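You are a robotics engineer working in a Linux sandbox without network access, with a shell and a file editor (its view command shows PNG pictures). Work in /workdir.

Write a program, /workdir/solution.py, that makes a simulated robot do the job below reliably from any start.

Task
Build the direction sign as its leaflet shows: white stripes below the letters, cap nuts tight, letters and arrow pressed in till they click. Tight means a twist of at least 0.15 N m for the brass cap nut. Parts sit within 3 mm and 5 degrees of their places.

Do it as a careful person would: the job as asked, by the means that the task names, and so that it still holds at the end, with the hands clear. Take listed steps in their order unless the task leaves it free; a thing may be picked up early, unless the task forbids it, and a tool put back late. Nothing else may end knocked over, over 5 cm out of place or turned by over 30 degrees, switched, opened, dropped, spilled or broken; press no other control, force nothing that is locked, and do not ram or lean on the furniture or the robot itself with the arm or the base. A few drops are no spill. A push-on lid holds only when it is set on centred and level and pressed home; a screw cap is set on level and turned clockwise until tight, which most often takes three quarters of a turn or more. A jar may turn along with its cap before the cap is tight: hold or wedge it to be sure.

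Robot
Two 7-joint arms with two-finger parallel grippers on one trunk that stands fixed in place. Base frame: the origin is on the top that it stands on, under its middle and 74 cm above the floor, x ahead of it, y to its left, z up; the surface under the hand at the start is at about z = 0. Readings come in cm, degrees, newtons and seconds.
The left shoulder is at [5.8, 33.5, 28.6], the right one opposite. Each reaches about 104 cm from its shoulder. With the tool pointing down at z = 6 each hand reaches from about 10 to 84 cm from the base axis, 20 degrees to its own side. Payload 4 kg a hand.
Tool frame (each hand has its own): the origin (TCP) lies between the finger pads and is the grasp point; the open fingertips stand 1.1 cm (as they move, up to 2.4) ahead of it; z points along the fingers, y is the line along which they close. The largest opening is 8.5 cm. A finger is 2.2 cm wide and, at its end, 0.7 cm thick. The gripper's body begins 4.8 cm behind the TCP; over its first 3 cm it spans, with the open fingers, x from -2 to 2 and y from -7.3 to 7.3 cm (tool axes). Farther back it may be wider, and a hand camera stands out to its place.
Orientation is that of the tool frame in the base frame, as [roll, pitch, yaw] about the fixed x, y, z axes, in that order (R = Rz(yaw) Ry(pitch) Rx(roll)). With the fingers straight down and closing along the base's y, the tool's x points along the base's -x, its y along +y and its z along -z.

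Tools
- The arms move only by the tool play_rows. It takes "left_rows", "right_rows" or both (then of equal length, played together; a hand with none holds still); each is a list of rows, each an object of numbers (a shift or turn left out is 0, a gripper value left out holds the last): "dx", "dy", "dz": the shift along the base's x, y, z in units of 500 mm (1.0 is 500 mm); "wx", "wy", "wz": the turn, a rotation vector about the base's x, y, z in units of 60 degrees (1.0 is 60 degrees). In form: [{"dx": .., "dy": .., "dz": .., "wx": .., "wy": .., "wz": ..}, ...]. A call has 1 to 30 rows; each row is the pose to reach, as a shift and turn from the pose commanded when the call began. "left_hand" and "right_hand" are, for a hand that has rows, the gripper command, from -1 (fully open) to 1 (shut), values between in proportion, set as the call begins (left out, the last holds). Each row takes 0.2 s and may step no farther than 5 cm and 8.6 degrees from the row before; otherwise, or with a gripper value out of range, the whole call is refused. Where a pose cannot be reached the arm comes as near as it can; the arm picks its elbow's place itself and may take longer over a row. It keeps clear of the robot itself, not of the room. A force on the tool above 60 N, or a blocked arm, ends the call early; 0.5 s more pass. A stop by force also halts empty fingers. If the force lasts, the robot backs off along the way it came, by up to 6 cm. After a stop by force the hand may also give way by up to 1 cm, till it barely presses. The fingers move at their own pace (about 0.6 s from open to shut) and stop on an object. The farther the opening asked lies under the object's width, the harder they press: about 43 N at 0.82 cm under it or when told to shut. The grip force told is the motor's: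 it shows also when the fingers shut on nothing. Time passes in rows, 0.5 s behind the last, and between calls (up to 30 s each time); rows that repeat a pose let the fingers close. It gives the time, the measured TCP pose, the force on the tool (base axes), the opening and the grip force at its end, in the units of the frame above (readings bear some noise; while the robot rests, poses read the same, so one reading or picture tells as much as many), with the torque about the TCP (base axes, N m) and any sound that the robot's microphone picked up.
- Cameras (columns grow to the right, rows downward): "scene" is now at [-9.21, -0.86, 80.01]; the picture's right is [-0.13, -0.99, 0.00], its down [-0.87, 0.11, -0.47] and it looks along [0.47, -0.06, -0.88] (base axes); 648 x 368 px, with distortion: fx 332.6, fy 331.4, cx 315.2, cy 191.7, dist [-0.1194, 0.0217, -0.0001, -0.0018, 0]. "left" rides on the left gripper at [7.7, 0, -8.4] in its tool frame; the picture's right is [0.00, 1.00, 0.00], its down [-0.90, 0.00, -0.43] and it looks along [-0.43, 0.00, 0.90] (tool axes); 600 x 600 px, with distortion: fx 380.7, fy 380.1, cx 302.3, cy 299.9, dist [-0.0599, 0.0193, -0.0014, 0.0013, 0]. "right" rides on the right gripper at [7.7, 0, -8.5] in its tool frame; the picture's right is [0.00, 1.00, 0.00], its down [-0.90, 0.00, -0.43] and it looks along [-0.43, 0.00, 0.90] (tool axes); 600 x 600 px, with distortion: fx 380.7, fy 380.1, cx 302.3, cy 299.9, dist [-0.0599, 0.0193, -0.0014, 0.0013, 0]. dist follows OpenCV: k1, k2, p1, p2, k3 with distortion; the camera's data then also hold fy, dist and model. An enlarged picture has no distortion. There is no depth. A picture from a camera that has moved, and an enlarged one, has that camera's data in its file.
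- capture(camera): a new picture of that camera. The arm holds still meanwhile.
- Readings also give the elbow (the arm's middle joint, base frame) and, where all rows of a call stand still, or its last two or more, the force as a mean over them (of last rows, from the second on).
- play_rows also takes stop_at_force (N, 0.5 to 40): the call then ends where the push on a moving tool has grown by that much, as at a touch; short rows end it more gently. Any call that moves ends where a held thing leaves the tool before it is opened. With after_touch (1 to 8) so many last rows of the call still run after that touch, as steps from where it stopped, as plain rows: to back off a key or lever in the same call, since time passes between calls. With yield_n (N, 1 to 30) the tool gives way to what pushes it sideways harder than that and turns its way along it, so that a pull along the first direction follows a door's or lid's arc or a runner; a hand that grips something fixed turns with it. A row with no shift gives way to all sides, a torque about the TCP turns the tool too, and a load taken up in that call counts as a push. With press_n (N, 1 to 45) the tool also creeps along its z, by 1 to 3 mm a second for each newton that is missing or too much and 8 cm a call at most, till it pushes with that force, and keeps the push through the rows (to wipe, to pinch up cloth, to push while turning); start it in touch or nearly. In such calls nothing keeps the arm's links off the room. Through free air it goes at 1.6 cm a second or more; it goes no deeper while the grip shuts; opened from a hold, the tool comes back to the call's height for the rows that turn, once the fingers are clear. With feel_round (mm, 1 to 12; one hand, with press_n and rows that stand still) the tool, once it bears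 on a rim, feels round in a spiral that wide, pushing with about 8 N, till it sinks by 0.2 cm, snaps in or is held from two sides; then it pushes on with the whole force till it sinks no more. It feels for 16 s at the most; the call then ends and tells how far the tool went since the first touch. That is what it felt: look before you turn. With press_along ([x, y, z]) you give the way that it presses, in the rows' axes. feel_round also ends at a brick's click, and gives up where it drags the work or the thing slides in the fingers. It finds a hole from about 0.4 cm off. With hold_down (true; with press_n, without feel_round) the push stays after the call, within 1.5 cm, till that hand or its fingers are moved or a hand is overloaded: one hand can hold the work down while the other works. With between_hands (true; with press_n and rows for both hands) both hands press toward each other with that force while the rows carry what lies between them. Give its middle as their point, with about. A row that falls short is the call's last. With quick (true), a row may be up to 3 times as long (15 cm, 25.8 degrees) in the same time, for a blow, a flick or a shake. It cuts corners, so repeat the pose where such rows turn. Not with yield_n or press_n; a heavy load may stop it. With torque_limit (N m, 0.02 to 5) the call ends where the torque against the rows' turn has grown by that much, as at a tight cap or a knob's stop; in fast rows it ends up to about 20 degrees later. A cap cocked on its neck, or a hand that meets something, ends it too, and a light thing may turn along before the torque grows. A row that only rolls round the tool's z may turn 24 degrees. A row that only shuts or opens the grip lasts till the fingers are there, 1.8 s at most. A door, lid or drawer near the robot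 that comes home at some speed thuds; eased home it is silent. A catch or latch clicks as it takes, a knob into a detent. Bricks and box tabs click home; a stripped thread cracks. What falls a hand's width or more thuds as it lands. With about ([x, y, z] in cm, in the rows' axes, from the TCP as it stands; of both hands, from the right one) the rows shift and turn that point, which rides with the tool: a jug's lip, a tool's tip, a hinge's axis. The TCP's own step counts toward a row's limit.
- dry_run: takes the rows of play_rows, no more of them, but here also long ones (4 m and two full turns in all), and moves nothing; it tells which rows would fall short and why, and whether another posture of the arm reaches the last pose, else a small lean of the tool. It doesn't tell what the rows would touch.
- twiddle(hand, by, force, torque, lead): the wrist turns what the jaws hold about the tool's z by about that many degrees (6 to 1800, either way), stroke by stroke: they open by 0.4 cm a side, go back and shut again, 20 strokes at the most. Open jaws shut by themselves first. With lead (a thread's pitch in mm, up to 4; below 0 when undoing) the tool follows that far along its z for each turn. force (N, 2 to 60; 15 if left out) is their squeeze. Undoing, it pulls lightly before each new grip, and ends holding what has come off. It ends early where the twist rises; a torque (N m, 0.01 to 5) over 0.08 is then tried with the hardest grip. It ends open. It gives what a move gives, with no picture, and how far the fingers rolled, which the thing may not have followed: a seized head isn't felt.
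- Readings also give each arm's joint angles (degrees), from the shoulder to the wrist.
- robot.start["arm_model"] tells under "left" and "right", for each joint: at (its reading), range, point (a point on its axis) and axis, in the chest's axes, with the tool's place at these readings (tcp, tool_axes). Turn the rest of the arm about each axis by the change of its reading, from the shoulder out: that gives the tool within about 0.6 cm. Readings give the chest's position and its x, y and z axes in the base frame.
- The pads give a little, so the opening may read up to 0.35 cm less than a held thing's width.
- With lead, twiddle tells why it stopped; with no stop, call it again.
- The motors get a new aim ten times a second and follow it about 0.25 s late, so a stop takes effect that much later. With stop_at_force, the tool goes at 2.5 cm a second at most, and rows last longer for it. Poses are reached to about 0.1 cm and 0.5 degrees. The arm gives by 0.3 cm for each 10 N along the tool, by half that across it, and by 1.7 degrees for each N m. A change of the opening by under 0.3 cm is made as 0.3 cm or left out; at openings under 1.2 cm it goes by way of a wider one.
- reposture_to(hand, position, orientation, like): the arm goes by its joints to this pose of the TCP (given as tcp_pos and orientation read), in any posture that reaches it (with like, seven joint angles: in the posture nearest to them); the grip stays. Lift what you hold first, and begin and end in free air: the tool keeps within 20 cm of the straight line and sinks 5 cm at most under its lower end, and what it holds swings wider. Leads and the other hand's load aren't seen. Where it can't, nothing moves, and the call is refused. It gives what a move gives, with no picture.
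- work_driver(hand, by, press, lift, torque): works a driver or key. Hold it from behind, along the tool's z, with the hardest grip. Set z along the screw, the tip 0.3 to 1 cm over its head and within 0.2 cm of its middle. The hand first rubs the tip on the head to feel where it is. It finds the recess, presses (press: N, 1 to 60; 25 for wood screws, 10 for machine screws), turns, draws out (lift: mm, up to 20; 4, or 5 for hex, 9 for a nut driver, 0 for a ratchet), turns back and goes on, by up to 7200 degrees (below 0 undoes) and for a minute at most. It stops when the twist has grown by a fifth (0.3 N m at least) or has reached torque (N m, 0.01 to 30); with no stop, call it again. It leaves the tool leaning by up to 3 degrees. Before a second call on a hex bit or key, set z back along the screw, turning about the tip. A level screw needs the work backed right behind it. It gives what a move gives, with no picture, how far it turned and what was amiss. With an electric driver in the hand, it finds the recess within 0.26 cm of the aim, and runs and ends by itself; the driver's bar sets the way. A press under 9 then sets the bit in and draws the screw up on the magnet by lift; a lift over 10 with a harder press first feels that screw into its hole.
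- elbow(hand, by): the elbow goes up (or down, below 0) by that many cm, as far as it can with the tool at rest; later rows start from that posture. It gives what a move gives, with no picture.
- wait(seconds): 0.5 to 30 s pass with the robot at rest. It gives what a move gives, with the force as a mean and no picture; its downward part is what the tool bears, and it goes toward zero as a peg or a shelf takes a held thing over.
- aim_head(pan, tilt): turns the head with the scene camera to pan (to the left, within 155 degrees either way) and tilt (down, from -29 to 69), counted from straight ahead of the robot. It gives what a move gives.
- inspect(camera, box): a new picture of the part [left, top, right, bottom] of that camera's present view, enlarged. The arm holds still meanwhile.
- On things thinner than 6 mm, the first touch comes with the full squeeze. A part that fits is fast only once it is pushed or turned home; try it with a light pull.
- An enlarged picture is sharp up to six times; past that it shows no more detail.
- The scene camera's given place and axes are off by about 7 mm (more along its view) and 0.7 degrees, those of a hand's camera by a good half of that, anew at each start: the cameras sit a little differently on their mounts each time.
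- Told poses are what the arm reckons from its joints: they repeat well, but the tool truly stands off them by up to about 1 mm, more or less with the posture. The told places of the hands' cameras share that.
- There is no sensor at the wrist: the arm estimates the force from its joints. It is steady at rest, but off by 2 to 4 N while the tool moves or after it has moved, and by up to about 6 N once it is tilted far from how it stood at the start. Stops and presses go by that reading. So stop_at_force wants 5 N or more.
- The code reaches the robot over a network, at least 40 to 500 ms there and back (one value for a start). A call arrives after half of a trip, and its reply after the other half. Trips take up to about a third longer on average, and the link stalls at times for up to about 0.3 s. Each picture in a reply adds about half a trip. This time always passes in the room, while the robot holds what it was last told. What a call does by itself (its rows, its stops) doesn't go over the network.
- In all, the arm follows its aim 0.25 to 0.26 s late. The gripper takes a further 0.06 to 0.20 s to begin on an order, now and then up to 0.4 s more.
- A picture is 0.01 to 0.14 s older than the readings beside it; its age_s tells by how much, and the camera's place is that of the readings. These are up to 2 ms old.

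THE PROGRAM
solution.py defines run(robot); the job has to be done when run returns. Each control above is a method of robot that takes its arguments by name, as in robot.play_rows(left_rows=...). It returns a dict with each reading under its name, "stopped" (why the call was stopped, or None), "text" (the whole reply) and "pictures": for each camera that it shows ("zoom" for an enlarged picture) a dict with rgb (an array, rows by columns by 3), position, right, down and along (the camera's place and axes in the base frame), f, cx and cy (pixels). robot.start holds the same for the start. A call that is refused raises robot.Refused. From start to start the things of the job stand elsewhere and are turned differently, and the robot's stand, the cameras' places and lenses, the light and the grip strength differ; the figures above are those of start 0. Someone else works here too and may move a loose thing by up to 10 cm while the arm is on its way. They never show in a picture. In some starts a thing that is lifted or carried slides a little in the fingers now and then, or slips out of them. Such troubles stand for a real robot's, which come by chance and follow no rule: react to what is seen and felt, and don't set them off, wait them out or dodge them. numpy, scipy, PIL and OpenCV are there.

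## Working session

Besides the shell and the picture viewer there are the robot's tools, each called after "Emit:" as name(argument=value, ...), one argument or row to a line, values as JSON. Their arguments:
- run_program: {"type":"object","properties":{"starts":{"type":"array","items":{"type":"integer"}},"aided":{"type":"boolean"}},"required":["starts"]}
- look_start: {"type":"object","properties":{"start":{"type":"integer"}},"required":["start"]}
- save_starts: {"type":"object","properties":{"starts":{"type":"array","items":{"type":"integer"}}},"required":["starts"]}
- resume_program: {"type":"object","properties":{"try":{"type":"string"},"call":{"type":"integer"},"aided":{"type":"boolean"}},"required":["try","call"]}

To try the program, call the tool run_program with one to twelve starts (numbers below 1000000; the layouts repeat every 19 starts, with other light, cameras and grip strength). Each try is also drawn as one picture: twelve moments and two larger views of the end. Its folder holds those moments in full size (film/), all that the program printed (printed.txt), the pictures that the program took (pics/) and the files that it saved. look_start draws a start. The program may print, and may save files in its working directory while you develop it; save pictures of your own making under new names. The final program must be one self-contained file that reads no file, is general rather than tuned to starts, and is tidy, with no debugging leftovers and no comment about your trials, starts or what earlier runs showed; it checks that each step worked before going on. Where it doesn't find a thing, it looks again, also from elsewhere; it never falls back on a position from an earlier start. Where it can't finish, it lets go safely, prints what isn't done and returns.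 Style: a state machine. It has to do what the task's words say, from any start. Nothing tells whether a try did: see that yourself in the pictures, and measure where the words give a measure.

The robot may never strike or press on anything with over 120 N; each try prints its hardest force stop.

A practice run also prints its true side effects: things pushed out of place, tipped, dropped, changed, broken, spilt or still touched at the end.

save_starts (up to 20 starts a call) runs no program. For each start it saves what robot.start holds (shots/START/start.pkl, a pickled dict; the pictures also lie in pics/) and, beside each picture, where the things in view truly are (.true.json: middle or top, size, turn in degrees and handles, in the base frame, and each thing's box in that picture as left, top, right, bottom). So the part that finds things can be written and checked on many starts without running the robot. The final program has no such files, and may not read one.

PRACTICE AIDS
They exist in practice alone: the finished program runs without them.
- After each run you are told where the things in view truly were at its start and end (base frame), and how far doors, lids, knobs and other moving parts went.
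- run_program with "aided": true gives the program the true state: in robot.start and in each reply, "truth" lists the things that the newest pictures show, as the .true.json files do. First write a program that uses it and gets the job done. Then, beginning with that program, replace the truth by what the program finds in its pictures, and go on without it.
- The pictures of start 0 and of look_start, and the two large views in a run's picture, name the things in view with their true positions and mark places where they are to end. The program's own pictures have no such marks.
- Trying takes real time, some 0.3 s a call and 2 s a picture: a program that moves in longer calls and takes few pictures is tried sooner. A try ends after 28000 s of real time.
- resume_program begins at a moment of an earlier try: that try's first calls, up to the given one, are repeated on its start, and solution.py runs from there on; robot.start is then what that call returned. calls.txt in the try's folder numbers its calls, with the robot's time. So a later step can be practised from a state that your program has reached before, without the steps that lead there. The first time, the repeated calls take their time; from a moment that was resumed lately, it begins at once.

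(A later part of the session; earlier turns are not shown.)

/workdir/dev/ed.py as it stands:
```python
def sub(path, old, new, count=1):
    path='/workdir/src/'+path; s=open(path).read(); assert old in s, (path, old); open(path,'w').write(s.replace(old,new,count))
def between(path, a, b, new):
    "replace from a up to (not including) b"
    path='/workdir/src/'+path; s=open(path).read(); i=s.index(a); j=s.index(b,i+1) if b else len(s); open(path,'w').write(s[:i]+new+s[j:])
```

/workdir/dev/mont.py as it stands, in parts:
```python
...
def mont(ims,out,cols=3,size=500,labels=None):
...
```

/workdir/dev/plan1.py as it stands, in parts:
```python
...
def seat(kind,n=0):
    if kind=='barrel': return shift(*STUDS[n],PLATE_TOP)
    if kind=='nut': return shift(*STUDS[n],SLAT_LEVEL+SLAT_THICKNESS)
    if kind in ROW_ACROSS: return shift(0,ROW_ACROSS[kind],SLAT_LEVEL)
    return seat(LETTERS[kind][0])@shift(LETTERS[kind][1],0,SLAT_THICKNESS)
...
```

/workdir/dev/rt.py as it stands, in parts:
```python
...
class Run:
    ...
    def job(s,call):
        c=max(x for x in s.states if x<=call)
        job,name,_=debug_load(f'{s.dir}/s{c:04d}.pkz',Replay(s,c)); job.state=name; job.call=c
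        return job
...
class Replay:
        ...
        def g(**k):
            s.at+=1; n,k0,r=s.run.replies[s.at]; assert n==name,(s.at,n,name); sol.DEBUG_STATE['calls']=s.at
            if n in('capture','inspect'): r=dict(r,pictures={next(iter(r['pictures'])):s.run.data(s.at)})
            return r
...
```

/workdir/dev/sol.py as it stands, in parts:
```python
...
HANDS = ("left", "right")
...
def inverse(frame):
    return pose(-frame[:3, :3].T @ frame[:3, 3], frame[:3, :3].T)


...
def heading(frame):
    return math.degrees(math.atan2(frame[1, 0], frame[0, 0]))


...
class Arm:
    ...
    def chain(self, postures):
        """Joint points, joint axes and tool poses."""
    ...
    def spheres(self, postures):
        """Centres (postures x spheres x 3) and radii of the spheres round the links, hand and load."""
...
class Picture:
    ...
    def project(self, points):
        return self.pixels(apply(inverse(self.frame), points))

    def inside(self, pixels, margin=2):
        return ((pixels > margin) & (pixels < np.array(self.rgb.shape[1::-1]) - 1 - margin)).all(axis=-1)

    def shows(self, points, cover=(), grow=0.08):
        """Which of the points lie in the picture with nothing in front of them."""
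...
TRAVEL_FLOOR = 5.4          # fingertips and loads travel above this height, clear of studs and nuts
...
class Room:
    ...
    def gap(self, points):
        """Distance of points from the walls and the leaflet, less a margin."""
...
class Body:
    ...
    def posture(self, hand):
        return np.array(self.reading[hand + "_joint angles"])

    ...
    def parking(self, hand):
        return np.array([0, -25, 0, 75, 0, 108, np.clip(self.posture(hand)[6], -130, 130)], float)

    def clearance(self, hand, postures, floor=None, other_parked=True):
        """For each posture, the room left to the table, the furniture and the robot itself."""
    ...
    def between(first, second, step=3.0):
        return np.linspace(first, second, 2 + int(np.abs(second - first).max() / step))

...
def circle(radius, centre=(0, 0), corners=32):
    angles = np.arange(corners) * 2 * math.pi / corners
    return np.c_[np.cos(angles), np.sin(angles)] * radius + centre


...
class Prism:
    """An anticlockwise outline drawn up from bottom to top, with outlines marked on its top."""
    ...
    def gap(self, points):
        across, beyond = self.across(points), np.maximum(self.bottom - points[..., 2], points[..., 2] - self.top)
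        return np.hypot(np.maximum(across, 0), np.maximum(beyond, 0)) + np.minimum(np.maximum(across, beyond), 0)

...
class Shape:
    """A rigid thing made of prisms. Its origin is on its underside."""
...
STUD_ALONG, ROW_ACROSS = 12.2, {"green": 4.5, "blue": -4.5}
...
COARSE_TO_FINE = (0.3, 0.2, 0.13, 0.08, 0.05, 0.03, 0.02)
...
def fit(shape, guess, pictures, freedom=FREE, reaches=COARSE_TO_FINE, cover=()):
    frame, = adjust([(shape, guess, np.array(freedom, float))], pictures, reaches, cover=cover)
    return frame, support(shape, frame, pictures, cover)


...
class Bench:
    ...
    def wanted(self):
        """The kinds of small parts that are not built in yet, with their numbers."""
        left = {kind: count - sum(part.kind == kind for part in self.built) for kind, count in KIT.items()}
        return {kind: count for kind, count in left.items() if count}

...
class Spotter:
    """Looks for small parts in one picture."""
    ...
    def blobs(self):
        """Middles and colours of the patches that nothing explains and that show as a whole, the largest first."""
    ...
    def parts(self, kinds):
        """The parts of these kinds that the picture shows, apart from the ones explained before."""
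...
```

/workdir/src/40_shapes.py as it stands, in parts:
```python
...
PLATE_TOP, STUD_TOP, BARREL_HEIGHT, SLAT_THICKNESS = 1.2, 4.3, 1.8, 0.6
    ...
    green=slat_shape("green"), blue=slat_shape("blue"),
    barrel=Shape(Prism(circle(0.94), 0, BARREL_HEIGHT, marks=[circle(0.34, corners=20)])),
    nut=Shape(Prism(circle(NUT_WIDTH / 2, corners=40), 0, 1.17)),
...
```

```bash
cd /workdir; for s in 0 2 5 9; do echo "== $s"; grep -E "refined barrel|in hand barrel|inserted barrel|seat stud|plate \[|seated barrel" runs/019_start$s/log.txt | awk '/insert (green|blue|nut)/{exit} {print}' | sed -E 's/ +/ /g' | head -22 | cut -c1-130; done; dev/V 019_start0 0068_hand 0072_hand 0073_seat 019_start9 0086_hand 0090_hand 0091_seat; ls runs/019_start0 runs/019_start9 | grep -E "^d00" | tr '\n' ' '
```

```text
== 0
[49 85s] large fit plate [33.3 -9.1 -0.1] -91 0.2 0.79
[55 111s] refined barrel [13.061 1.327 0.934] [ 0.01 0. 0.03 0.04 -0.25 0. ] [0.91 0.93]
[62 120s] in hand barrel [ 0.044 -0.032 0.098 0.107 0.974 -0. ] 0.96 opening 1.87
[63 120s] plate [33.152 -9.106 0.015] -91.04 [-0.032 -0.162 0.015 -0.013 0.069 -0.429] 0.76 0.75
[66 124s] in hand barrel [-0.002 0. 0. 0.019 0.039 0. ] 0.96 opening 1.87
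[67 124s] plate [33.145 -9.125 0.018] -91.01 [ 0.019 -0.006 0.003 -0.09 -0.04 0.028] 0.77 0.8
[67 124s] seat stud [ 0.005 -0.005 0. -0.001 -0. 0.002] 0.89
[73 133s] inserted barrel height 3.215 True [1.9 1.3 1.1] [-0.067 -0.026 -0.001 -0.1 -0.009 -0.199]
[76 135s] in hand barrel [-0. 0.001 0.002 -0.017 -0.021 -0. ] 0.96 opening 1.87
[77 135s] plate [33.132 -9.104 -0.018] -91.01 [-0.02 -0.014 -0.036 0.056 0.071 0.001] 0.79 0.79
[80 138s] in hand barrel [-0.002 -0.001 -0.002 -0.015 -0.027 0. ] 0.97 opening 1.87
[81 138s] plate [33.128 -9.093 0. ] -90.96 [-0.011 -0.004 0.018 -0.074 -0.101 0.045] 0.8 0.83
[81 138s] seat stud [-0.011 -0.007 0. -0.001 -0. 0. ] 0.9
[83 143s] inserted barrel height 3.208 True [-1.3 -1.1 0.6] [-0.023 -0.012 -0. -0.004 0.056 -0.199]
[88 152s] seated barrel [ 0.046 0.024 0.109 -0.107 0.15 0.005] 0.97 [33.141 -9.112 -0. ] -91.01
[94 168s] refined barrel [47.41 -0.979 0.941] [ 0.01 0.07 0.04 0.05 -0.34 -0. ] [0.38 0.97]
[100 175s] in hand barrel [ 0.07 -0.029 0.062 -0.109 0.352 0. ] 0.99 opening 1.87
[101 175s] plate [33.125 -9.039 0.038] -91.02 [-0.072 -0.018 0.038 0.071 -0.19 -0.016] 0.85 0.82
[104 179s] in hand barrel [-0. -0.005 0.001 -0.121 0.015 0. ] 0.99 opening 1.87
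[105 179s] plate [33.129 -9.041 0.039] -91.04 [ 0.002 0.004 0.002 -0.058 0.023 -0.014] 0.83 0.8
[105 179s] seat stud [ 0.006 0.008 -0. -0.002 0.001 0.001] 0.85
[107 183s] inserted barrel height 3.257 True [ 0.3 1.7 -0.1] [ 0.017 -0.085 0. 0.058 0.013 -0.101]
== 2
[45 73s] large fit plate [31.7 -8.6 0. ] -89 0.1 0.76
[52 100s] refined barrel [10.956 8.747 1.252] [ 0.05 0.05 0.35 0.47 0.19 -0. ] [0.72 0.88]
[59 108s] in hand barrel [-0.029 -0.077 -0.022 -0.058 -0.339 0.006] 0.9 opening 1.88
[60 108s] plate [31.787 -8.559 0.162] -88.35 [-0.004 0.103 0.162 -0.005 0.152 0.177] 0.83 0.8
[63 111s] in hand barrel [ 0.008 -0.013 -0.012 -0.252 0.041 0.02 ] 0.94 opening 1.88
[64 111s] plate [31.793 -8.57 0.179] -88.39 [ 0.011 0.006 0.017 -0.09 -0.142 -0.038] 0.77 0.75
[64 111s] seat stud [0.024 0.044 0. 0. 0.001 0.014] 0.84
[70 120s] inserted barrel height 0.166 False [-3.7 -0.3 5.7] [ 0.041 0.007 0. -0.229 -0.082 -0.326]
[73 123s] seated barrel [-0.053 -0.016 0.194 0.088 -0.084 -0.007] 0.96 [31.831 -8.597 0.179] -88.35
[77 133s] refined barrel [17.839 2.292 1.312] [-0.06 -0.03 0.41 -0.17 0.07 0. ] [0.9 0.91]
[84 141s] in hand barrel [-0.101 0.085 -0.032 -0.071 0.345 0.023] 0.87 opening 1.88
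[85 141s] plate [31.828 -8.59 0.22 ] -88.4 [-0.007 -0.003 0.041 -0.296 -0.018 -0.05 ] 0.78 0.76
[88 144s] in hand barrel [-0. 0.009 -0.005 0.189 -0.111 0.037] 0.92 opening 1.88
[89 144s] plate [31.838 -8.58 0.231] -88.37 [-0.01 0.01 0.011 -0.08 0.006 0.03 ] 0.75 0.78
[89 144s] seat stud [-0.004 -0. 0. 0.001 0.002 0.001] 0.85
[95 153s] inserted barrel height 0.157 False [-1. -1.5 3. ] [ 0.01 -0.007 0. 0.001 -0.004 0.141]
[98 155s] seated barrel [-0.025 -0.051 0.163 0.193 -0.03 0.035] 0.89 [31.886 -8.581 0.231] -88.39
[104 171s] refined barrel [44.831 10.951 0.892] [-0.02 0.02 -0.01 0.06 0.39 -0. ] [0.81 0.9 ]
[111 181s] in hand barrel [-0.216 0.02 0.058 -0.071 -0.816 -0. ] 0.97 opening 1.88
[112 181s] plate [31.658 -8.497 -0.034] -88.59 [-0.091 -0.223 -0.267 0.411 -0.062 -0.193] 0.76 0.78
[115 184s] in hand barrel [-0.011 0.002 0.011 0.014 0.057 -0. ] 0.98 opening 1.88
[116 184s] plate [31.66 -8.493 -0.038] -88.55 [-0.004 0.002 -0.005 -0.099 -0.063 0.04 ] 0.78 0.82
== 5
[49 79s] large fit plate [ 35.2 -18.7 0.1] -88 0.2 0.56
[56 130s] refined barrel [16.891 4.31 0.986] [-0.03 0.01 0.08 0.13 0.51 0. ] [0.83 0.96]
[63 140s] in hand barrel [-0.092 -0.06 0.084 0.078 -0.244 -0. ] 0.96 opening 1.84
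[64 140s] plate [ 34.716 -18.519 -0.039] -87.78 [-0.213 -0.453 -0.039 0.105 -0.077 0.158] 0.73 0.63
[67 143s] in hand barrel [-0.004 -0.004 0.002 -0.09 0.044 0. ] 0.98 opening 1.84
[68 143s] plate [ 34.726 -18.536 -0.038] -87.81 [ 0.018 0.01 0.001 0.097 0.108 -0.029] 0.63 0.5
[68 143s] seat stud [ 0.019 0. 0. -0. 0. -0.002] 0.87
[74 155s] inserted barrel height 0.232 False [-3.3 -2.3 2.7] [ 0.104 -0.004 -0. -0.048 0.2 -0.2 ]
[77 158s] seated barrel [-0.006 -0.043 0.226 0.071 -0.025 0.015] 0.96 [ 34.725 -18.536 -0.038] -87.75
[84 174s] refined barrel [ 19.177 -17.179 0.824] [ 0.02 0.08 -0.08 1.73 -0.35 0. ] [0.8 0.81]
[91 184s] in hand barrel [ 0.071 0.001 0.019 -0.24 0.659 -0. ] 0.98 opening 1.79
[92 184s] plate [ 34.819 -18.418 -0.114] -87.32 [-0.114 0.098 -0.076 -0.345 -0.215 0.433] 0.74 0.76
[95 188s] in hand barrel [ 0.008 -0.002 0.011 -0.182 0.172 -0. ] 0.99 opening 1.79
[96 188s] plate [ 34.83 -18.389 -0.128] -87.2 [-0.029 0.013 -0.014 -0.132 -0.1 0.12 ] 0.71 0.76
[96 188s] seat stud [-0.028 -0.003 0. 0.002 0.001 0.004] 0.88
[99 193s] inserted barrel height 3.28 True [ 0. -0.1 -0.2] [ 0.009 -0.044 0. -0.248 0.044 0.002]
[102 196s] in hand barrel [-0.004 -0.006 0.002 -0.054 -0.083 -0. ] 0.98 opening 1.79
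[103 196s] plate [ 34.821 -18.386 -0.106] -87.31 [-0.004 -0.009 0.022 0.239 0.02 -0.114] 0.78 0.79
[106 199s] in hand barrel [-0.003 -0.002 -0.009 -0.059 -0.08 -0. ] 1.0 opening 1.79
[107 199s] plate [ 34.826 -18.376 -0.127] -87.24 [-0.009 0.005 -0.022 -0.117 0.012 0.073] 0.77 0.79
[107 199s] seat stud [0.001 0.005 0. 0.001 0.001 0.001] 0.87
[110 207s] inserted barrel height 0.136 False [-0.3 -3.2 5.3] [ 0.089 0.032 0.001 0.217 0.28 -0.004]
== 9
[46 71s] large fit plate [ 34.2 -13.5 -0. ] -92 0.0 0.75
[52 92s] refined barrel [36.566 32.099 0.939] [ 0.02 -0.06 0.03 -0.58 -0.42 -0. ] [0.65 0.9 ]
[59 100s] in hand barrel [ 0.072 -0.077 0.13 0.266 0.935 -0. ] 0.97 opening 1.81
[60 100s] plate [ 34.224 -13.604 0.035] -91.58 [ 0.057 0.055 0.035 0.049 -0.164 0.046] 0.68 0.66
[63 103s] in hand barrel [ 0.002 0.001 0.001 0.051 -0.02 -0. ] 0.99 opening 1.81
[64 103s] plate [ 34.226 -13.593 0.066] -91.58 [-0.01 0.001 0.031 -0.206 -0.09 0.002] 0.71 0.69
[64 103s] seat stud [-0.042 0.003 0. 0. -0.001 -0.004] 0.87
[66 109s] inserted barrel height 0.132 False [-1.6 -0.7 4.1] [ 0.006 0.075 0. 0.051 -0.064 0.1 ]
[69 111s] seated barrel [-0.027 0.03 0.132 -0.015 -0.057 0.004] 0.98 [ 34.294 -13.561 0.066] -91.5
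[75 132s] refined barrel [47.858 -9.073 1.014] [-0.03 0.02 0.11 0.15 0.12 -0. ] [0.93 0.97]
[82 140s] in hand barrel [-0.052 0.083 0.014 0.168 -0.213 0.024] 1.0 opening 1.89
[83 140s] plate [ 34.282 -13.462 -0.122] -91.45 [-0.1 -0.014 -0.187 0.329 0.336 0.048] 0.71 0.71
[86 143s] in hand barrel [ 0.004 0.009 -0.007 0.22 -0.039 0.022] 0.99 opening 1.89
[87 143s] plate [ 34.298 -13.461 -0.174] -91.4 [-0.001 0.016 -0.052 0.401 -0.101 0.051] 0.68 0.66
[87 143s] seat stud [ 0.005 -0.019 0. -0.001 0. 0.01 ] 0.86
[91 148s] inserted barrel height 3.399 True [ 0.5 -0.1 0.8] [-0.036 -0.096 0.001 0.18 -0.083 -0.046]
[94 150s] in hand barrel [-0.004 0.002 0.006 0.094 0.055 0.024] 1.0 opening 1.89
[95 150s] plate [ 34.234 -13.455 -0.049] -91.67 [-0.005 -0.063 0.126 -0.509 0.085 -0.271] 0.7 0.68
[98 152s] in hand barrel [ 0.002 0.002 -0.002 0.086 -0.024 0.024] 0.99 opening 1.89
[99 152s] plate [ 34.248 -13.43 -0.09 ] -91.41 [-0.026 0.013 -0.041 0.163 0.024 0.257] 0.64 0.6
[99 152s] seat stud [ 0.01 -0.027 0. 0. 0. 0.004] 0.81
[101 155s] inserted barrel height 3.326 True [-0.7 -1.2 1.1] [-0.013 -0.05 0. 0.119 -0.094 -0.095]
d0055_refine.jpg d0062_hand.jpg d0063_plate.jpg d0066_hand.jpg d0067_plate.jpg d0067_seat.jpg d0076_hand.jpg d0077_plate.jpg d0080_hand.jpg d0081_plate.jpg d0081_seat.jpg d0088_seated.jpg d0094_refine.jpg d0052_refine.jpg d0059_hand.jpg d0060_plate.jpg d0063_hand.jpg d0064_plate.jpg d0064_seat.jpg d0069_seated.jpg d0075_refine.jpg d0082_hand.jpg d0083_plate.jpg d0086_hand.jpg d0087_plate.jpg d0087_seat.jpg d0094_hand.jpg d0095_plate.jpg d0098_hand.jpg d0099_plate.jpg d0099_seat.jpg 
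```

```bash
cd /workdir; C=3 S=560 dev/V 019_start0 0066_hand 0067_seat 0088 019_start9 0086_hand 0087_seat 0075_refine
```

```text
(no output)
```

View /workdir/view/a.png

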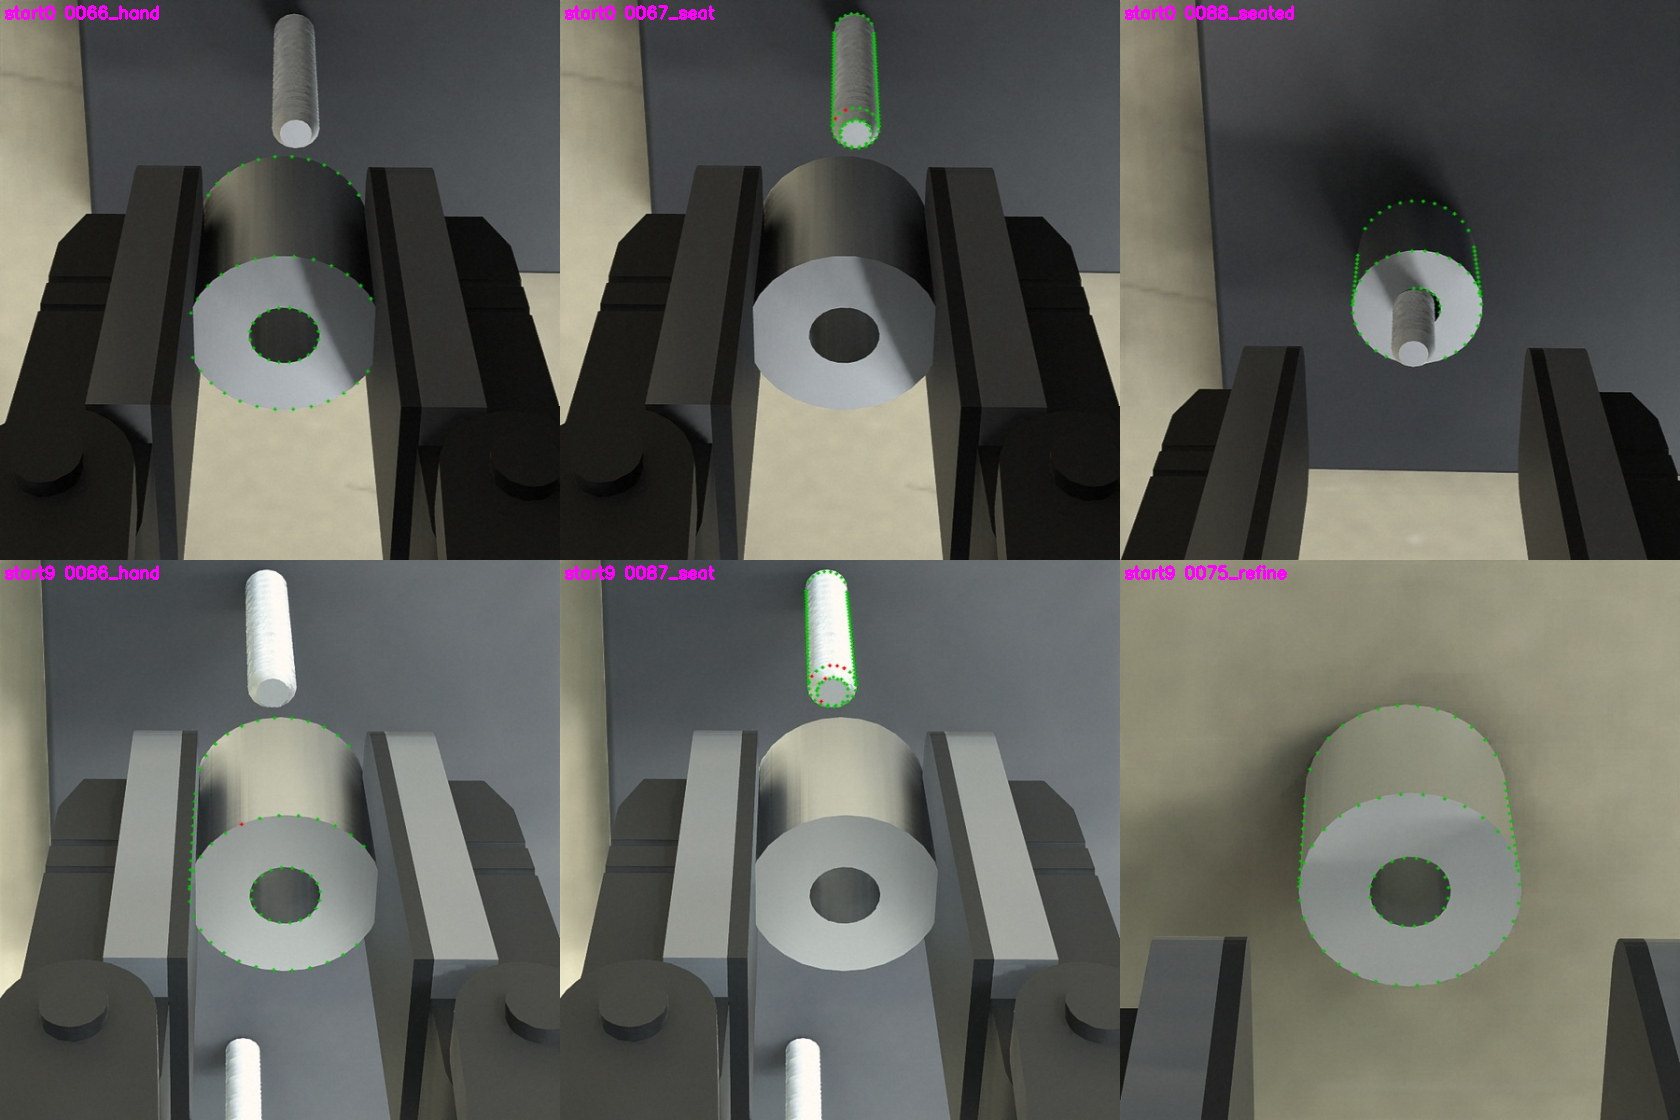

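```bash
cd /workdir/dev && cat > q9.py <<'E'
from rt import *
import re
sol.DEBUG_LEVEL=0
out={}
for s in (0,1,3,4,6,7,8,9):
    R=Run(f'019_start{s}'); log=open(R.dir+'/log.txt').read()
    for m in re.finditer(r'\[(\d+) \d+s\] seated (barrel|nut) ',log):
        c=int(m.group(1)); kind=m.group(2); job=R.job(c+1 if c+1 in R.states else c); 
        if kind=='nut' and job.state!='choose': continue
        pic=R.pic(job,c); pl=job.bench.plate.frame; F=pl@job.seat if job.seat is not None else None
        if F is None: continue
        cover=[(job.bench.plate.shape,pl)]
        for r in ((0.94,0.95,0.96) if kind=='barrel' else (1.08,1.095,1.11)):
            sh=Shape(Prism(circle(r), 0, 1.8, marks=[circle(0.35, corners=24)])) if kind=='barrel' else Shape(Prism(circle(r,corners=40),0,1.17))
            G,q=fit(sh,F,[pic],(.5,.5,.5,.3,.3,.1),COARSE_TO_FINE[2:],cover)
            if q>.6: out.setdefault((kind,r),[]).append([(inverse(F)@G)[2,3],G[2,3]-job.seat[2,3],q,np.linalg.norm((inverse(F)@G)[:2,3])])
for k,v in out.items(): v=np.array(v); print(k,len(v),np.median(v,0),v.std(0))
E
python3 q9.py
```

```text
('barrel', 0.94) 1 [0.249 0.099 0.951 0.151] [0. 0. 0. 0.]
('barrel', 0.95) 1 [ 0.131 -0.02   0.951  0.098] [0. 0. 0. 0.]
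('barrel', 0.96) 1 [ 0.007 -0.144  0.952  0.07 ] [0. 0. 0. 0.]
('nut', 1.08) 2 [0.217 0.22  0.921 0.065] [0.015 0.024 0.01  0.012]
('nut', 1.095) 2 [0.041 0.044 0.914 0.052] [0.017 0.02  0.011 0.004]
('nut', 1.11) 2 [-0.131 -0.128  0.903  0.135] [0.017 0.02  0.011 0.002]
```

```bash
cd /workdir/dev && sed -i 's/job=R.job(c+1 if c+1 in R.states else c); /job=R.job(c-1); /; s/job.state!=.choose./job.state!="check"/' q9.py && python3 q9.py
```

```text
('barrel', 0.94) 30 [0.181 0.169 0.97  0.083] [0.039 0.059 0.02  0.043]
('barrel', 0.95) 30 [0.051 0.048 0.973 0.055] [0.041 0.057 0.023 0.025]
('barrel', 0.96) 30 [-0.08  -0.084  0.974  0.093] [0.045 0.052 0.019 0.033]
('nut', 1.08) 23 [0.199 0.217 0.946 0.085] [0.063 0.082 0.022 0.044]
('nut', 1.095) 23 [-0.01   0.005  0.941  0.062] [0.058 0.074 0.023 0.052]
('nut', 1.11) 23 [-0.208 -0.21   0.938  0.133] [0.072 0.081 0.027 0.051]
```

```bash
cd /workdir/dev && python3 - <<'E'
from ed import *
sub('40_shapes.py','barrel=Shape(Prism(circle(0.94), 0, BARREL_HEIGHT, marks=[circle(0.34, corners=20)])),','barrel=Shape(Prism(circle(0.95, corners=48), 0, BARREL_HEIGHT, marks=[circle(0.35, corners=24)])),')
E
cd ..; dev/L 019_start1 130 400 | grep -v "^\S* \S* *>" | head -30; echo; dev/L 019_start4 100 9999 | head -60
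```

```text
[131 204s] in hand barrel [ 0.015 0.004 -0.02 -0.253 -0.03 -0.031] 0.9 opening 1.84
[132 204s] plate [ 29.722 -27.769 0.079] -16.42 [ 0.006 -0.001 -0.008 -0.009 0.062 0.004] 0.78 0.81
[132 204s] seat stud [ 0.003 0.004 0. -0.001 -0.001 -0.003] 0.89
[132 204s] == insert barrel right cpu 22
[133 205s] over the seat [ 0.021 0.009 0.026 0.193 -0.24 0.093] [ 1.1 0.3 -0.8]
[134 209s] inserted barrel height 0.164 False [0.3 1.2 5.1] [ 0.003 0.08 0.001 -0.106 0.061 -0.004]
[134 209s] == release barrel right cpu 22
[136 212s] == check barrel right cpu 22
[137 212s] seated barrel [-0.044 -0.014 0.151 -0.015 -0.1 -0.004] 0.98 [ 29.736 -27.772 0.079] -16.42
[137 212s] == choose barrel right cpu 22
[137 212s] plan barrel [44.1 -7.8 0.9] left final [ 16.8 -28.6 1.3] cost 1.2 grasp 1.88 15 0.55 0.65 0.87
[137 212s] == look barrel left cpu 23
[138 214s] reposture right [-35. 32. -40. 123. 34. 36. 91.] [ 0. -25. 0. 75. 0. 108. 91.]
[142 225s] seen left ('barrel', [44.3, -7.8, 0.9], 0.85)
[142 225s] plan barrel [44.3 -7.8 0.9] left final [ 16.8 -28.6 1.3] cost 1.2 grasp 1.88 15 0.55 0.65 0.87
[142 225s] == take barrel left cpu 25
[144 228s] refined barrel [44.285 -7.805 0.845] [ 0.01 -0.03 -0.06 -0.21 -0.05 -0. ] [0.75 0.89]
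[147 232s] gripped 1.79 49.2 [0.6 0.1 1.6] [ 0.033 0.021 0.048 -0.069 -0.114 0.143]
[148 234s] == aim barrel left cpu 25
[151 237s] in hand barrel [-0.02 -0.06 0.078 0.226 0.388 0. ] 0.92 opening 1.79
[152 237s] plate [ 29.826 -27.712 -0.168] -16.44 [ 0.07 0.084 -0.247 0.168 0.079 -0.022] 0.78 0.84
[155 239s] in hand barrel [-0.007 -0.002 -0.004 0.008 0.038 -0. ] 0.91 opening 1.79
[156 239s] plate [ 29.842 -27.731 -0.169] -16.47 [ 0.021 -0.014 -0.001 0.08 0.093 -0.023] 0.8 0.86
[156 239s] seat stud [ 0.007 -0.017 0. 0. 0.001 -0.006] 0.84
[156 239s] == insert barrel left cpu 26
[157 241s] over the seat [-0.019 -0.012 -0.023 0.202 0.16 -0.156] [-0.7 -0.1 1. ]
[158 245s] inserted barrel height 0.087 False [-0.3 -1.1 2.2] [-0.002 0.029 0. 0.077 0.16 -0.253]
[158 245s] == release barrel left cpu 26
[160 247s] == check barrel left cpu 26
[161 247s] seated barrel [-0.008 0.036 0.083 -0.137 0.106 -0.007] 0.93 [ 29.878 -27.743 -0.17 ] -16.45

[100 225s] in hand barrel [ 0.005 -0. -0.004 -0.059 0.078 -0.009] 0.98 opening 1.85
[101 225s] plate [32.152 -7.031 -0.053] -90.62 [-0.014 0.015 -0. 0.155 -0.051 0.013] 0.67 0.65
[104 229s] in hand barrel [ 0.003 0.001 -0.002 0.01 -0.002 -0.011] 0.98 opening 1.85
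[105 229s] plate [32.154 -7.05 -0.049] -90.65 [ 0.019 0.002 0.003 -0.102 -0.024 -0.032] 0.61 0.6
[105 229s] seat stud [-0.024 0.021 -0. -0.002 0. 0. ] 0.85
[105 229s] == insert barrel right cpu 18
[107 233s] over the seat [ 0.013 0.032 -0.001 0.069 0.06 0.012] [ 1.5 -0.1 -0.4]
[108 235s] > play_rows ['stopped in row 5 (right hand): touch']
[108 235s] inserted barrel height 3.218 True [ 0.6 -0.3 -0.1] [ 0.017 0.041 -0.004 0.069 0.06 0.012]
[108 235s] == feel barrel right cpu 18
[109 241s] > play_rows ['the right tool went since the first touch: [0.17, 0.1, -3.11]', 'stopped in row 2 (right hand): it sank and bears again, or is held from two side
[109 241s] felt 0.118 [0.7 0.1 0. ] [ 0.21 0.145 -0.054 0.243 -0.04 -0.085]
[110 242s] == release barrel right cpu 19
[112 245s] == check barrel right cpu 19
[113 245s] seated barrel [-0.028 0.033 0.047 -0.14 -0.06 -0.019] 0.92 [32.161 -7.034 -0.049] -90.66
[113 245s] == choose barrel right cpu 19
[113 245s] plan barrel [ 12.9 -18. 0.9] left final [ 27.5 -19.2 1.1] cost 0.1 grasp 1.88 0 0.0 0.75 0.89
[113 245s] == look barrel left cpu 19
[118 262s] seen left ('barrel', [13.1, -17.8, 0.9], 0.91)
[118 262s] plan barrel [ 13.1 -17.8 0.9] left final [ 27.5 -19.2 1.1] cost 0.1 grasp 1.88 0 0.0 0.75 0.89
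[118 262s] == take barrel left cpu 20
[120 264s] refined barrel [ 13.119 -17.794 0.921] [-0.01 0.04 0.02 0.17 0.11 0. ] [0.7 0.92]
[123 270s] gripped 1.88 37.4 [ 0.5 -0.9 -0.3] [-0.052 0.05 -0.037 0.121 -0.193 -0.099]
[124 271s] == aim barrel left cpu 20
[127 274s] in hand barrel [-0.034 0.123 -0.015 -0.286 -0.668 -0.019] 0.95 opening 1.88
[128 274s] plate [32.017 -6.904 -0.128] -90.32 [-0.128 -0.146 -0.079 -0.026 -0.035 0.335] 0.59 0.47
[131 278s] in hand barrel [-0. 0.003 0.004 0.049 -0.048 -0.02 ] 0.95 opening 1.88
[132 278s] plate [32.135 -6.943 -0.22 ] -90.7 [ 0.038 0.118 -0.092 -0.161 -0.23 -0.38 ] 0.61 0.57
[132 278s] seat stud [ 0.014 -0.027 0. 0. 0.001 0.003] 0.73
[132 278s] == insert barrel left cpu 21
[137 286s] over the seat [ 0.103 -0.096 0.044 -0.196 0.101 0.036] [ 0.5 -0.8 -0.1]
[138 290s] inserted barrel height 0.178 False [0.6 0.8 2.9] [ 0.073 0.004 0.001 -0.196 0.101 0.036]
[138 290s] == release barrel left cpu 21
[140 294s] == check barrel left cpu 21
[141 294s] seated barrel [ 0.067 -0.06 0.103 0.074 0.088 0.02 ] 0.93 [32.101 -6.923 -0.22 ] -90.69
[141 294s] == choose barrel left cpu 22
[145 300s] seen left
[145 300s] reposture left [89. 31. 3. 80. -1. 84. 4.] [ 0. -25. 0. 75. 0. 108. 4.]
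[149 310s] seen right
[152 320s] seen right
[156 330s] seen left
[156 330s] TROUBLE no clear way for the left arm [51.6 20.7 23.6] 2.69
[156 330s] == recover left cpu 27
[156 330s] == choose left cpu 27
[156 330s] TROUBLE no clear way for the left arm [51.6 20.7 23.6] 2.69
[156 330s] == recover left cpu 28
[156 330s] == choose left cpu 28
[156 330s] TROUBLE no clear way for the left arm [51.6 20.7 23.6] 2.69
[156 330s] == recover left cpu 28
[156 330s] == choose left cpu 28
[156 330s] TROUBLE no clear way for the left arm [51.6 20.7 23.6] 2.69
[156 330s] == recover left cpu 29
[156 330s] == choose left cpu 29
[156 330s] TROUBLE no clear way for the left arm [51.6 20.7 23.6] 2.69
[156 330s] == recover left cpu 29
[156 330s] == choose left cpu 30
[156 330s] TROUBLE no clear way for the left arm [51.6 20.7 23.6] 2.69
[156 330s] == recover left cpu 30
[156 330s] == choose left cpu 30
[156 330s] TROUBLE no clear way for the left arm [51.6 20.7 23.6] 2.69
```

```bash
cd /workdir/dev && cat > q10.py <<'E'
from rt import *
R=Run('019_start4'); job=R.job(156); b=job.body
print(job.state,b.posture('left'),b.posture('right'),b.parked, b.room.table, b.room.leaflet[:3,3],heading(b.room.leaflet))
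for h in HANDS: print(h,b.clearance(h,b.posture(h),TRAVEL_FLOOR,False), b.clearance(h,b.parking(h),TRAVEL_FLOOR,False))
arm=b.arms['left']
P=b.between(b.posture('left'),b.parking('left'),6)
c,r=arm.spheres(P); g=b.room.gap(c)-r
print(b.clearance('left',P,TRAVEL_FLOOR,False).round(1)); print(g[:,1:].min(1).round(1), g[:,1:].argmin(1)+1); print(arm.chain(P)[2][:,:3,3].round(0))
print(job.eyes.unseen.sum()); print(job.eyes.grid[job.eyes.unseen][:,:2].round().astype(int).tolist())
print([(t['name'],t['centre']) for t in R.replies[1][2].get('truth',[]) if 'barrel' in t['name']])
E
python3 q10.py; W=250 ./L 019_start4 0 52 "seen|leaflet|large"
```

```text
review [   0.9   18.5  -10.9  100.6   -6.7   48.9 -142.1] [ 12.1 -25.3   2.6  75.3   4.9 108.1 -67.4] {'right'} (array([-15.861, -69.501]), array([64.439, 55.999])) [43.    -7.101  0.   ] 0.0
left [6.017] [17.149]
right [16.31] [16.316]
[ 6.   6.7  7.8  9.5 11.7 14.4 17.5 19.8 19.  18.2 17.1]
[ 6.   6.7  7.8  9.5 11.7 14.4 17.5 21.1 25.1 29.6 34.3] [22 22 22 22 22 22 22 22 22 22 22]
[[52. 21. 24.]
 [51. 22. 28.]
 [50. 23. 32.]
 [48. 24. 36.]
 [46. 26. 40.]
 [43. 27. 44.]
 [40. 28. 48.]
 [37. 30. 51.]
 [33. 31. 54.]
 [29. 32. 56.]
 [24. 33. 58.]]
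497
[[-14, -68], [-4, -68], [-2, -68], [0, -68], [2, -68], [4, -68], [6, -68], [8, -68], [10, -68], [12, -68], [14, -68], [16, -68], [18, -68], [20, -68], [22, -68], [24, -68], [62, -68], [-14, -66], [-4, -66], [-2, -66], [0, -66], [2, -66], [4, -66], [6, -66], [8, -66], [10, -66], [12, -66], [14, -66], [16, -66], [18, -66], [20, -66], [22, -66], [24, -66], [26, -66], [62, -66], [-14, -64], [-2, -64], [0, -64], [2, -64], [4, -64], [6, -64], [8, -64], [10, -64], [12, -64], [14, -64], [16, -64], [18, -64], [20, -64], [22, -64], [24, -64], [26, -64], [62, -64], [-14, -62], [-2, -62], [0, -62], [2, -62], [4, -62], [6, -62], [8, -62], [10, -62], [12, -62], [14, -62], [16, -62], [18, -62], [20, -62], [22, -62], [24, -62], [26, -62], [62, -62], [-14, -60], [0, -60], [2, -60], [4, -60], [6, -60], [8, -60], [10, -60], [12, -60], [14, -60], [16, -60], [18, -60], [20, -60], [22, -60], [24, -60], [26, -60], [28, -60], [62, -60], [-14, -58], [0, -58], [2, -58], [4, -58], [6, -58], [8, -58], [10, -58], [12, -58], [14, -58], [16, -58], [18, -58], [20, -58], [22, -58], [24, -58], [26, -58], [28, -58], [62, -58], [-14, -56], [0, -56], [2, -56], [4, -56], [6, -56], [8, -56], [10, -56], [12, -56], [14, -56], [16, -56], [18, -56], [20, -56], [22, -56], [24, -56], [26, -56], [28, -56], [62, -56], [-14, -54], [2, -54], [4, -54], [6, -54], [8, -54], [10, -54], [12, -54], [14, -54], [16, -54], [18, -54], [20, -54], [22, -54], [24, -54], [26, -54], [28, -54], [62, -54], [-14, -52], [4, -52], [6, -52], [8, -52], [10, -52], [12, -52], [14, -52], [16, -52], [18, -52], [20, -52], [22, -52], [24, -52], [26, -52], [28, -52], [62, -52], [-14, -50], [62, -50], [-14, -48], [62, -48], [-14, -46], [62, -46], [-14, -44], [62, -44], [-14, -42], [62, -42], [-14, -40], [2, -40], [4, -40], [6, -40], [8, -40], [62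, -40], [-14, -38], [0, -38], [2, -38], [10, -38], [62, -38], [-14, -36], [0, -36], [12, -36], [62, -36], [-14, -34], [-2, -34], [0, -34], [12, -34], [14, -34], [62, -34], [-14, -32], [-2, -32], [0, -32], [12, -32], [62, -32], [-14, -30], [0, -30], [2, -30], [10, -30], [12, -30], [48, -30], [50, -30], [58, -30], [60, -30], [62, -30], [-14, -28], [0, -28], [2, -28], [4, -28], [6, -28], [8, -28], [10, -28], [-14, -26], [4, -26], [6, -26], [8, -26], [-14, -24], [42, -24], [-14, -22], [42, -22], [44, -22], [-14, -20], [42, -20], [44, -20], [-14, -18], [44, -18], [-14, -16], [-14, -14], [-14, -12], [-14, -10], [-12, -10], [44, -10], [-14, -8], [-12, -8], [-4, -8], [-2, -8], [0, -8], [2, -8], [42, -8], [44, -8], [-14, -6], [-6, -6], [-4, -6], [-2, -6], [0, -6], [2, -6], [4, -6], [42, -6], [-14, -4], [-8, -4], [-6, -4], [-4, -4], [42, -4], [-14, -2], [-12, -2], [-10, -2], [-8, -2], [-6, -2], [42, -2], [-14, 0], [-12, 0], [-10, 0], [-8, 0], [-6, 0], [6, 0], [42, 0], [-14, 2], [-12, 2], [-10, 2], [-8, 2], [-6, 2], [6, 2], [42, 2], [-14, 4], [-12, 4], [-10, 4], [-8, 4], [-6, 4], [-4, 4], [4, 4], [6, 4], [42, 4], [-14, 6], [-12, 6], [-10, 6], [-8, 6], [-6, 6], [-4, 6], [-2, 6], [0, 6], [2, 6], [4, 6], [-14, 8], [-12, 8], [-10, 8], [-8, 8], [-6, 8], [-4, 8], [-2, 8], [-14, 10], [-12, 10], [-10, 10], [-8, 10], [-14, 12], [-12, 12], [-14, 14], [44, 14], [46, 14], [48, 14], [50, 14], [52, 14], [60, 14], [62, 14], [-14, 16], [44, 16], [46, 16], [48, 16], [50, 16], [62, 16], [-14, 18], [62, 18], [-14, 20], [62, 20], [-14, 22], [62, 22], [-14, 24], [62, 24], [-14, 26], [2, 26], [4, 26], [6, 26], [8, 26], [10, 26], [62, 26], [-14, 28], [0, 28], [2, 28], [10, 28], [12, 28], [62, 28], [-14, 30], [0, 30], [12, 30], [14, 30], [62, 30], [-14, 32], [-2, 32], [0, 32], [12, 32], [14, 32], [62, 32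], [-14, 34], [-2, 34], [0, 34], [12, 34], [14, 34], [16, 34], [62, 34], [-14, 36], [0, 36], [2, 36], [10, 36], [12, 36], [14, 36], [16, 36], [18, 36], [62, 36], [-14, 38], [0, 38], [2, 38], [4, 38], [6, 38], [8, 38], [10, 38], [12, 38], [14, 38], [16, 38], [18, 38], [62, 38], [-14, 40], [0, 40], [2, 40], [4, 40], [6, 40], [8, 40], [10, 40], [12, 40], [14, 40], [16, 40], [18, 40], [20, 40], [22, 40], [62, 40], [-14, 42], [2, 42], [4, 42], [6, 42], [8, 42], [10, 42], [12, 42], [14, 42], [16, 42], [18, 42], [20, 42], [22, 42], [24, 42], [62, 42], [-14, 44], [2, 44], [4, 44], [6, 44], [8, 44], [10, 44], [12, 44], [14, 44], [16, 44], [18, 44], [20, 44], [22, 44], [24, 44], [26, 44], [62, 44], [-14, 46], [2, 46], [4, 46], [6, 46], [8, 46], [10, 46], [12, 46], [14, 46], [16, 46], [18, 46], [20, 46], [22, 46], [24, 46], [26, 46], [62, 46], [-14, 48], [-12, 48], [2, 48], [4, 48], [6, 48], [8, 48], [10, 48], [12, 48], [14, 48], [16, 48], [18, 48], [20, 48], [22, 48], [24, 48], [26, 48], [28, 48], [62, 48], [-14, 50], [-12, 50], [2, 50], [4, 50], [6, 50], [8, 50], [10, 50], [12, 50], [14, 50], [16, 50], [18, 50], [20, 50], [22, 50], [24, 50], [26, 50], [28, 50], [62, 50], [-14, 52], [-12, 52], [2, 52], [4, 52], [6, 52], [8, 52], [10, 52], [12, 52], [14, 52], [16, 52], [18, 52], [20, 52], [22, 52], [24, 52], [26, 52], [28, 52], [62, 52], [-14, 54], [-12, 54], [2, 54], [4, 54], [6, 54], [8, 54], [10, 54], [12, 54], [14, 54], [16, 54], [18, 54], [20, 54], [22, 54], [24, 54], [26, 54], [28, 54], [62, 54]]
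[('standoff barrel', [13.1, -17.8, 0.9]), ('standoff barrel', [14.2, 33.7, 0.9]), ('standoff barrel', [6.4, 7.6, 0.9]), ('standoff barrel', [43.9, 23.0, 0.9])]
[0 0s] large board 0.89
[0 0s] large fit board [25.6 23.8 0.1] 1 0.2 0.65
[0 0s] leaflet 0.84
[19 56s] large board 0.87
[19 56s] large fit board [26.4 23.7 0.5] 0 0.5 0.57
[38 111s] large green 0.86
[38 111s] large fit green [ 27. -38.4 1.1] 0 0.3 0.68
[51 118s] large plate 0.92
[51 118s] large fit plate [31.8 -7. 0. ] -91 0.2 0.75
[52 118s] leaflet 0.85
[52 118s] large green 0.75
[52 118s] large fit green [ 27.1 -37.9 1.6] 0 0.1 0.58
[52 118s] large blue 0.53
[52 118s] large fit blue [ 27.2 -46.9 1.6] 0 0.0 0.63
[52 118s] seen scene ('I', [46.1, 28.5, 0.6], 0.74) ('barrel', [43.3, 23.2, 0.9], 0.56)
[52 118s] seen scene ('W', [15.7, 12.8, 1.6], 0.78) ('T', [12.1, 3.8, 1.3], 0.7) ('barrel', [6.0, 7.4, 0.9], 0.68)
[52 118s] seen scene ('X', [1.3, 13.3, 1.4], 0.7)
[52 118s] seen scene ('nut', [35.7, -30.4, 0.6], 0.92) ('nut', [24.5, -32.9, 0.6], 0.84)
[52 118s] seen scene ('E', [17.6, -2.1, 1.4], 0.86) ('C', [9.2, -10.7, 1.3], 0.79) ('nut', [14.5, -27.5, 0.6], 0.87) ('barrel', [12.9, -18.0, 0.9], 0.76)
[52 118s] seen scene
[52 118s] seen scene
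[52 118s] seen scene
[52 118s] seen scene
```

```bash
cd /workdir/dev && cat > q10.py <<'E'
from rt import *
R=Run('019_start4'); job=R.job(52); b=job.body
ims=[]
for c in sorted(R.files):
    if 39<=c<=52 and R.replies[c][0]=='inspect':
        p=R.pic(job,c); uv=p.project(np.array([[14.2,33.7,.9]]))
        if p.inside(uv)[0]:
            im=p.rgb.copy(); cv2.circle(im,tuple(uv[0].astype(int)),30,(255,0,0),1); ims.append(im); print(c,uv,p.shows(np.array([[14.2,33.7,.9]]),grow=.4))
            job.bench.loose=[q for q in job.bench.loose if q.kind in ROW_ACROSS]
            sol.DEBUG_LEVEL=2
            S=Spotter(p,job.bench,b.room,np.array([0,20]),np.array([30,50])); print([(round(a,1),c,m.round(1)) for a,c,_,m in S.blobs()])
            S.parts(job.bench.wanted())
            ev=(S.evidence['white']*255).astype(np.uint8); ims.append(np.dstack([ev,ev*S.open,ev]).astype(np.uint8)//2+np.dstack([~S.open]*3).astype(np.uint8)*60)
mont(ims,'../view/a.png',cols=2,size=600)
E
python3 q10.py
```

```text
43 [[278.096 273.012]] [ True]
[]
44 [[291.24   11.502]] [ True]
[]
```

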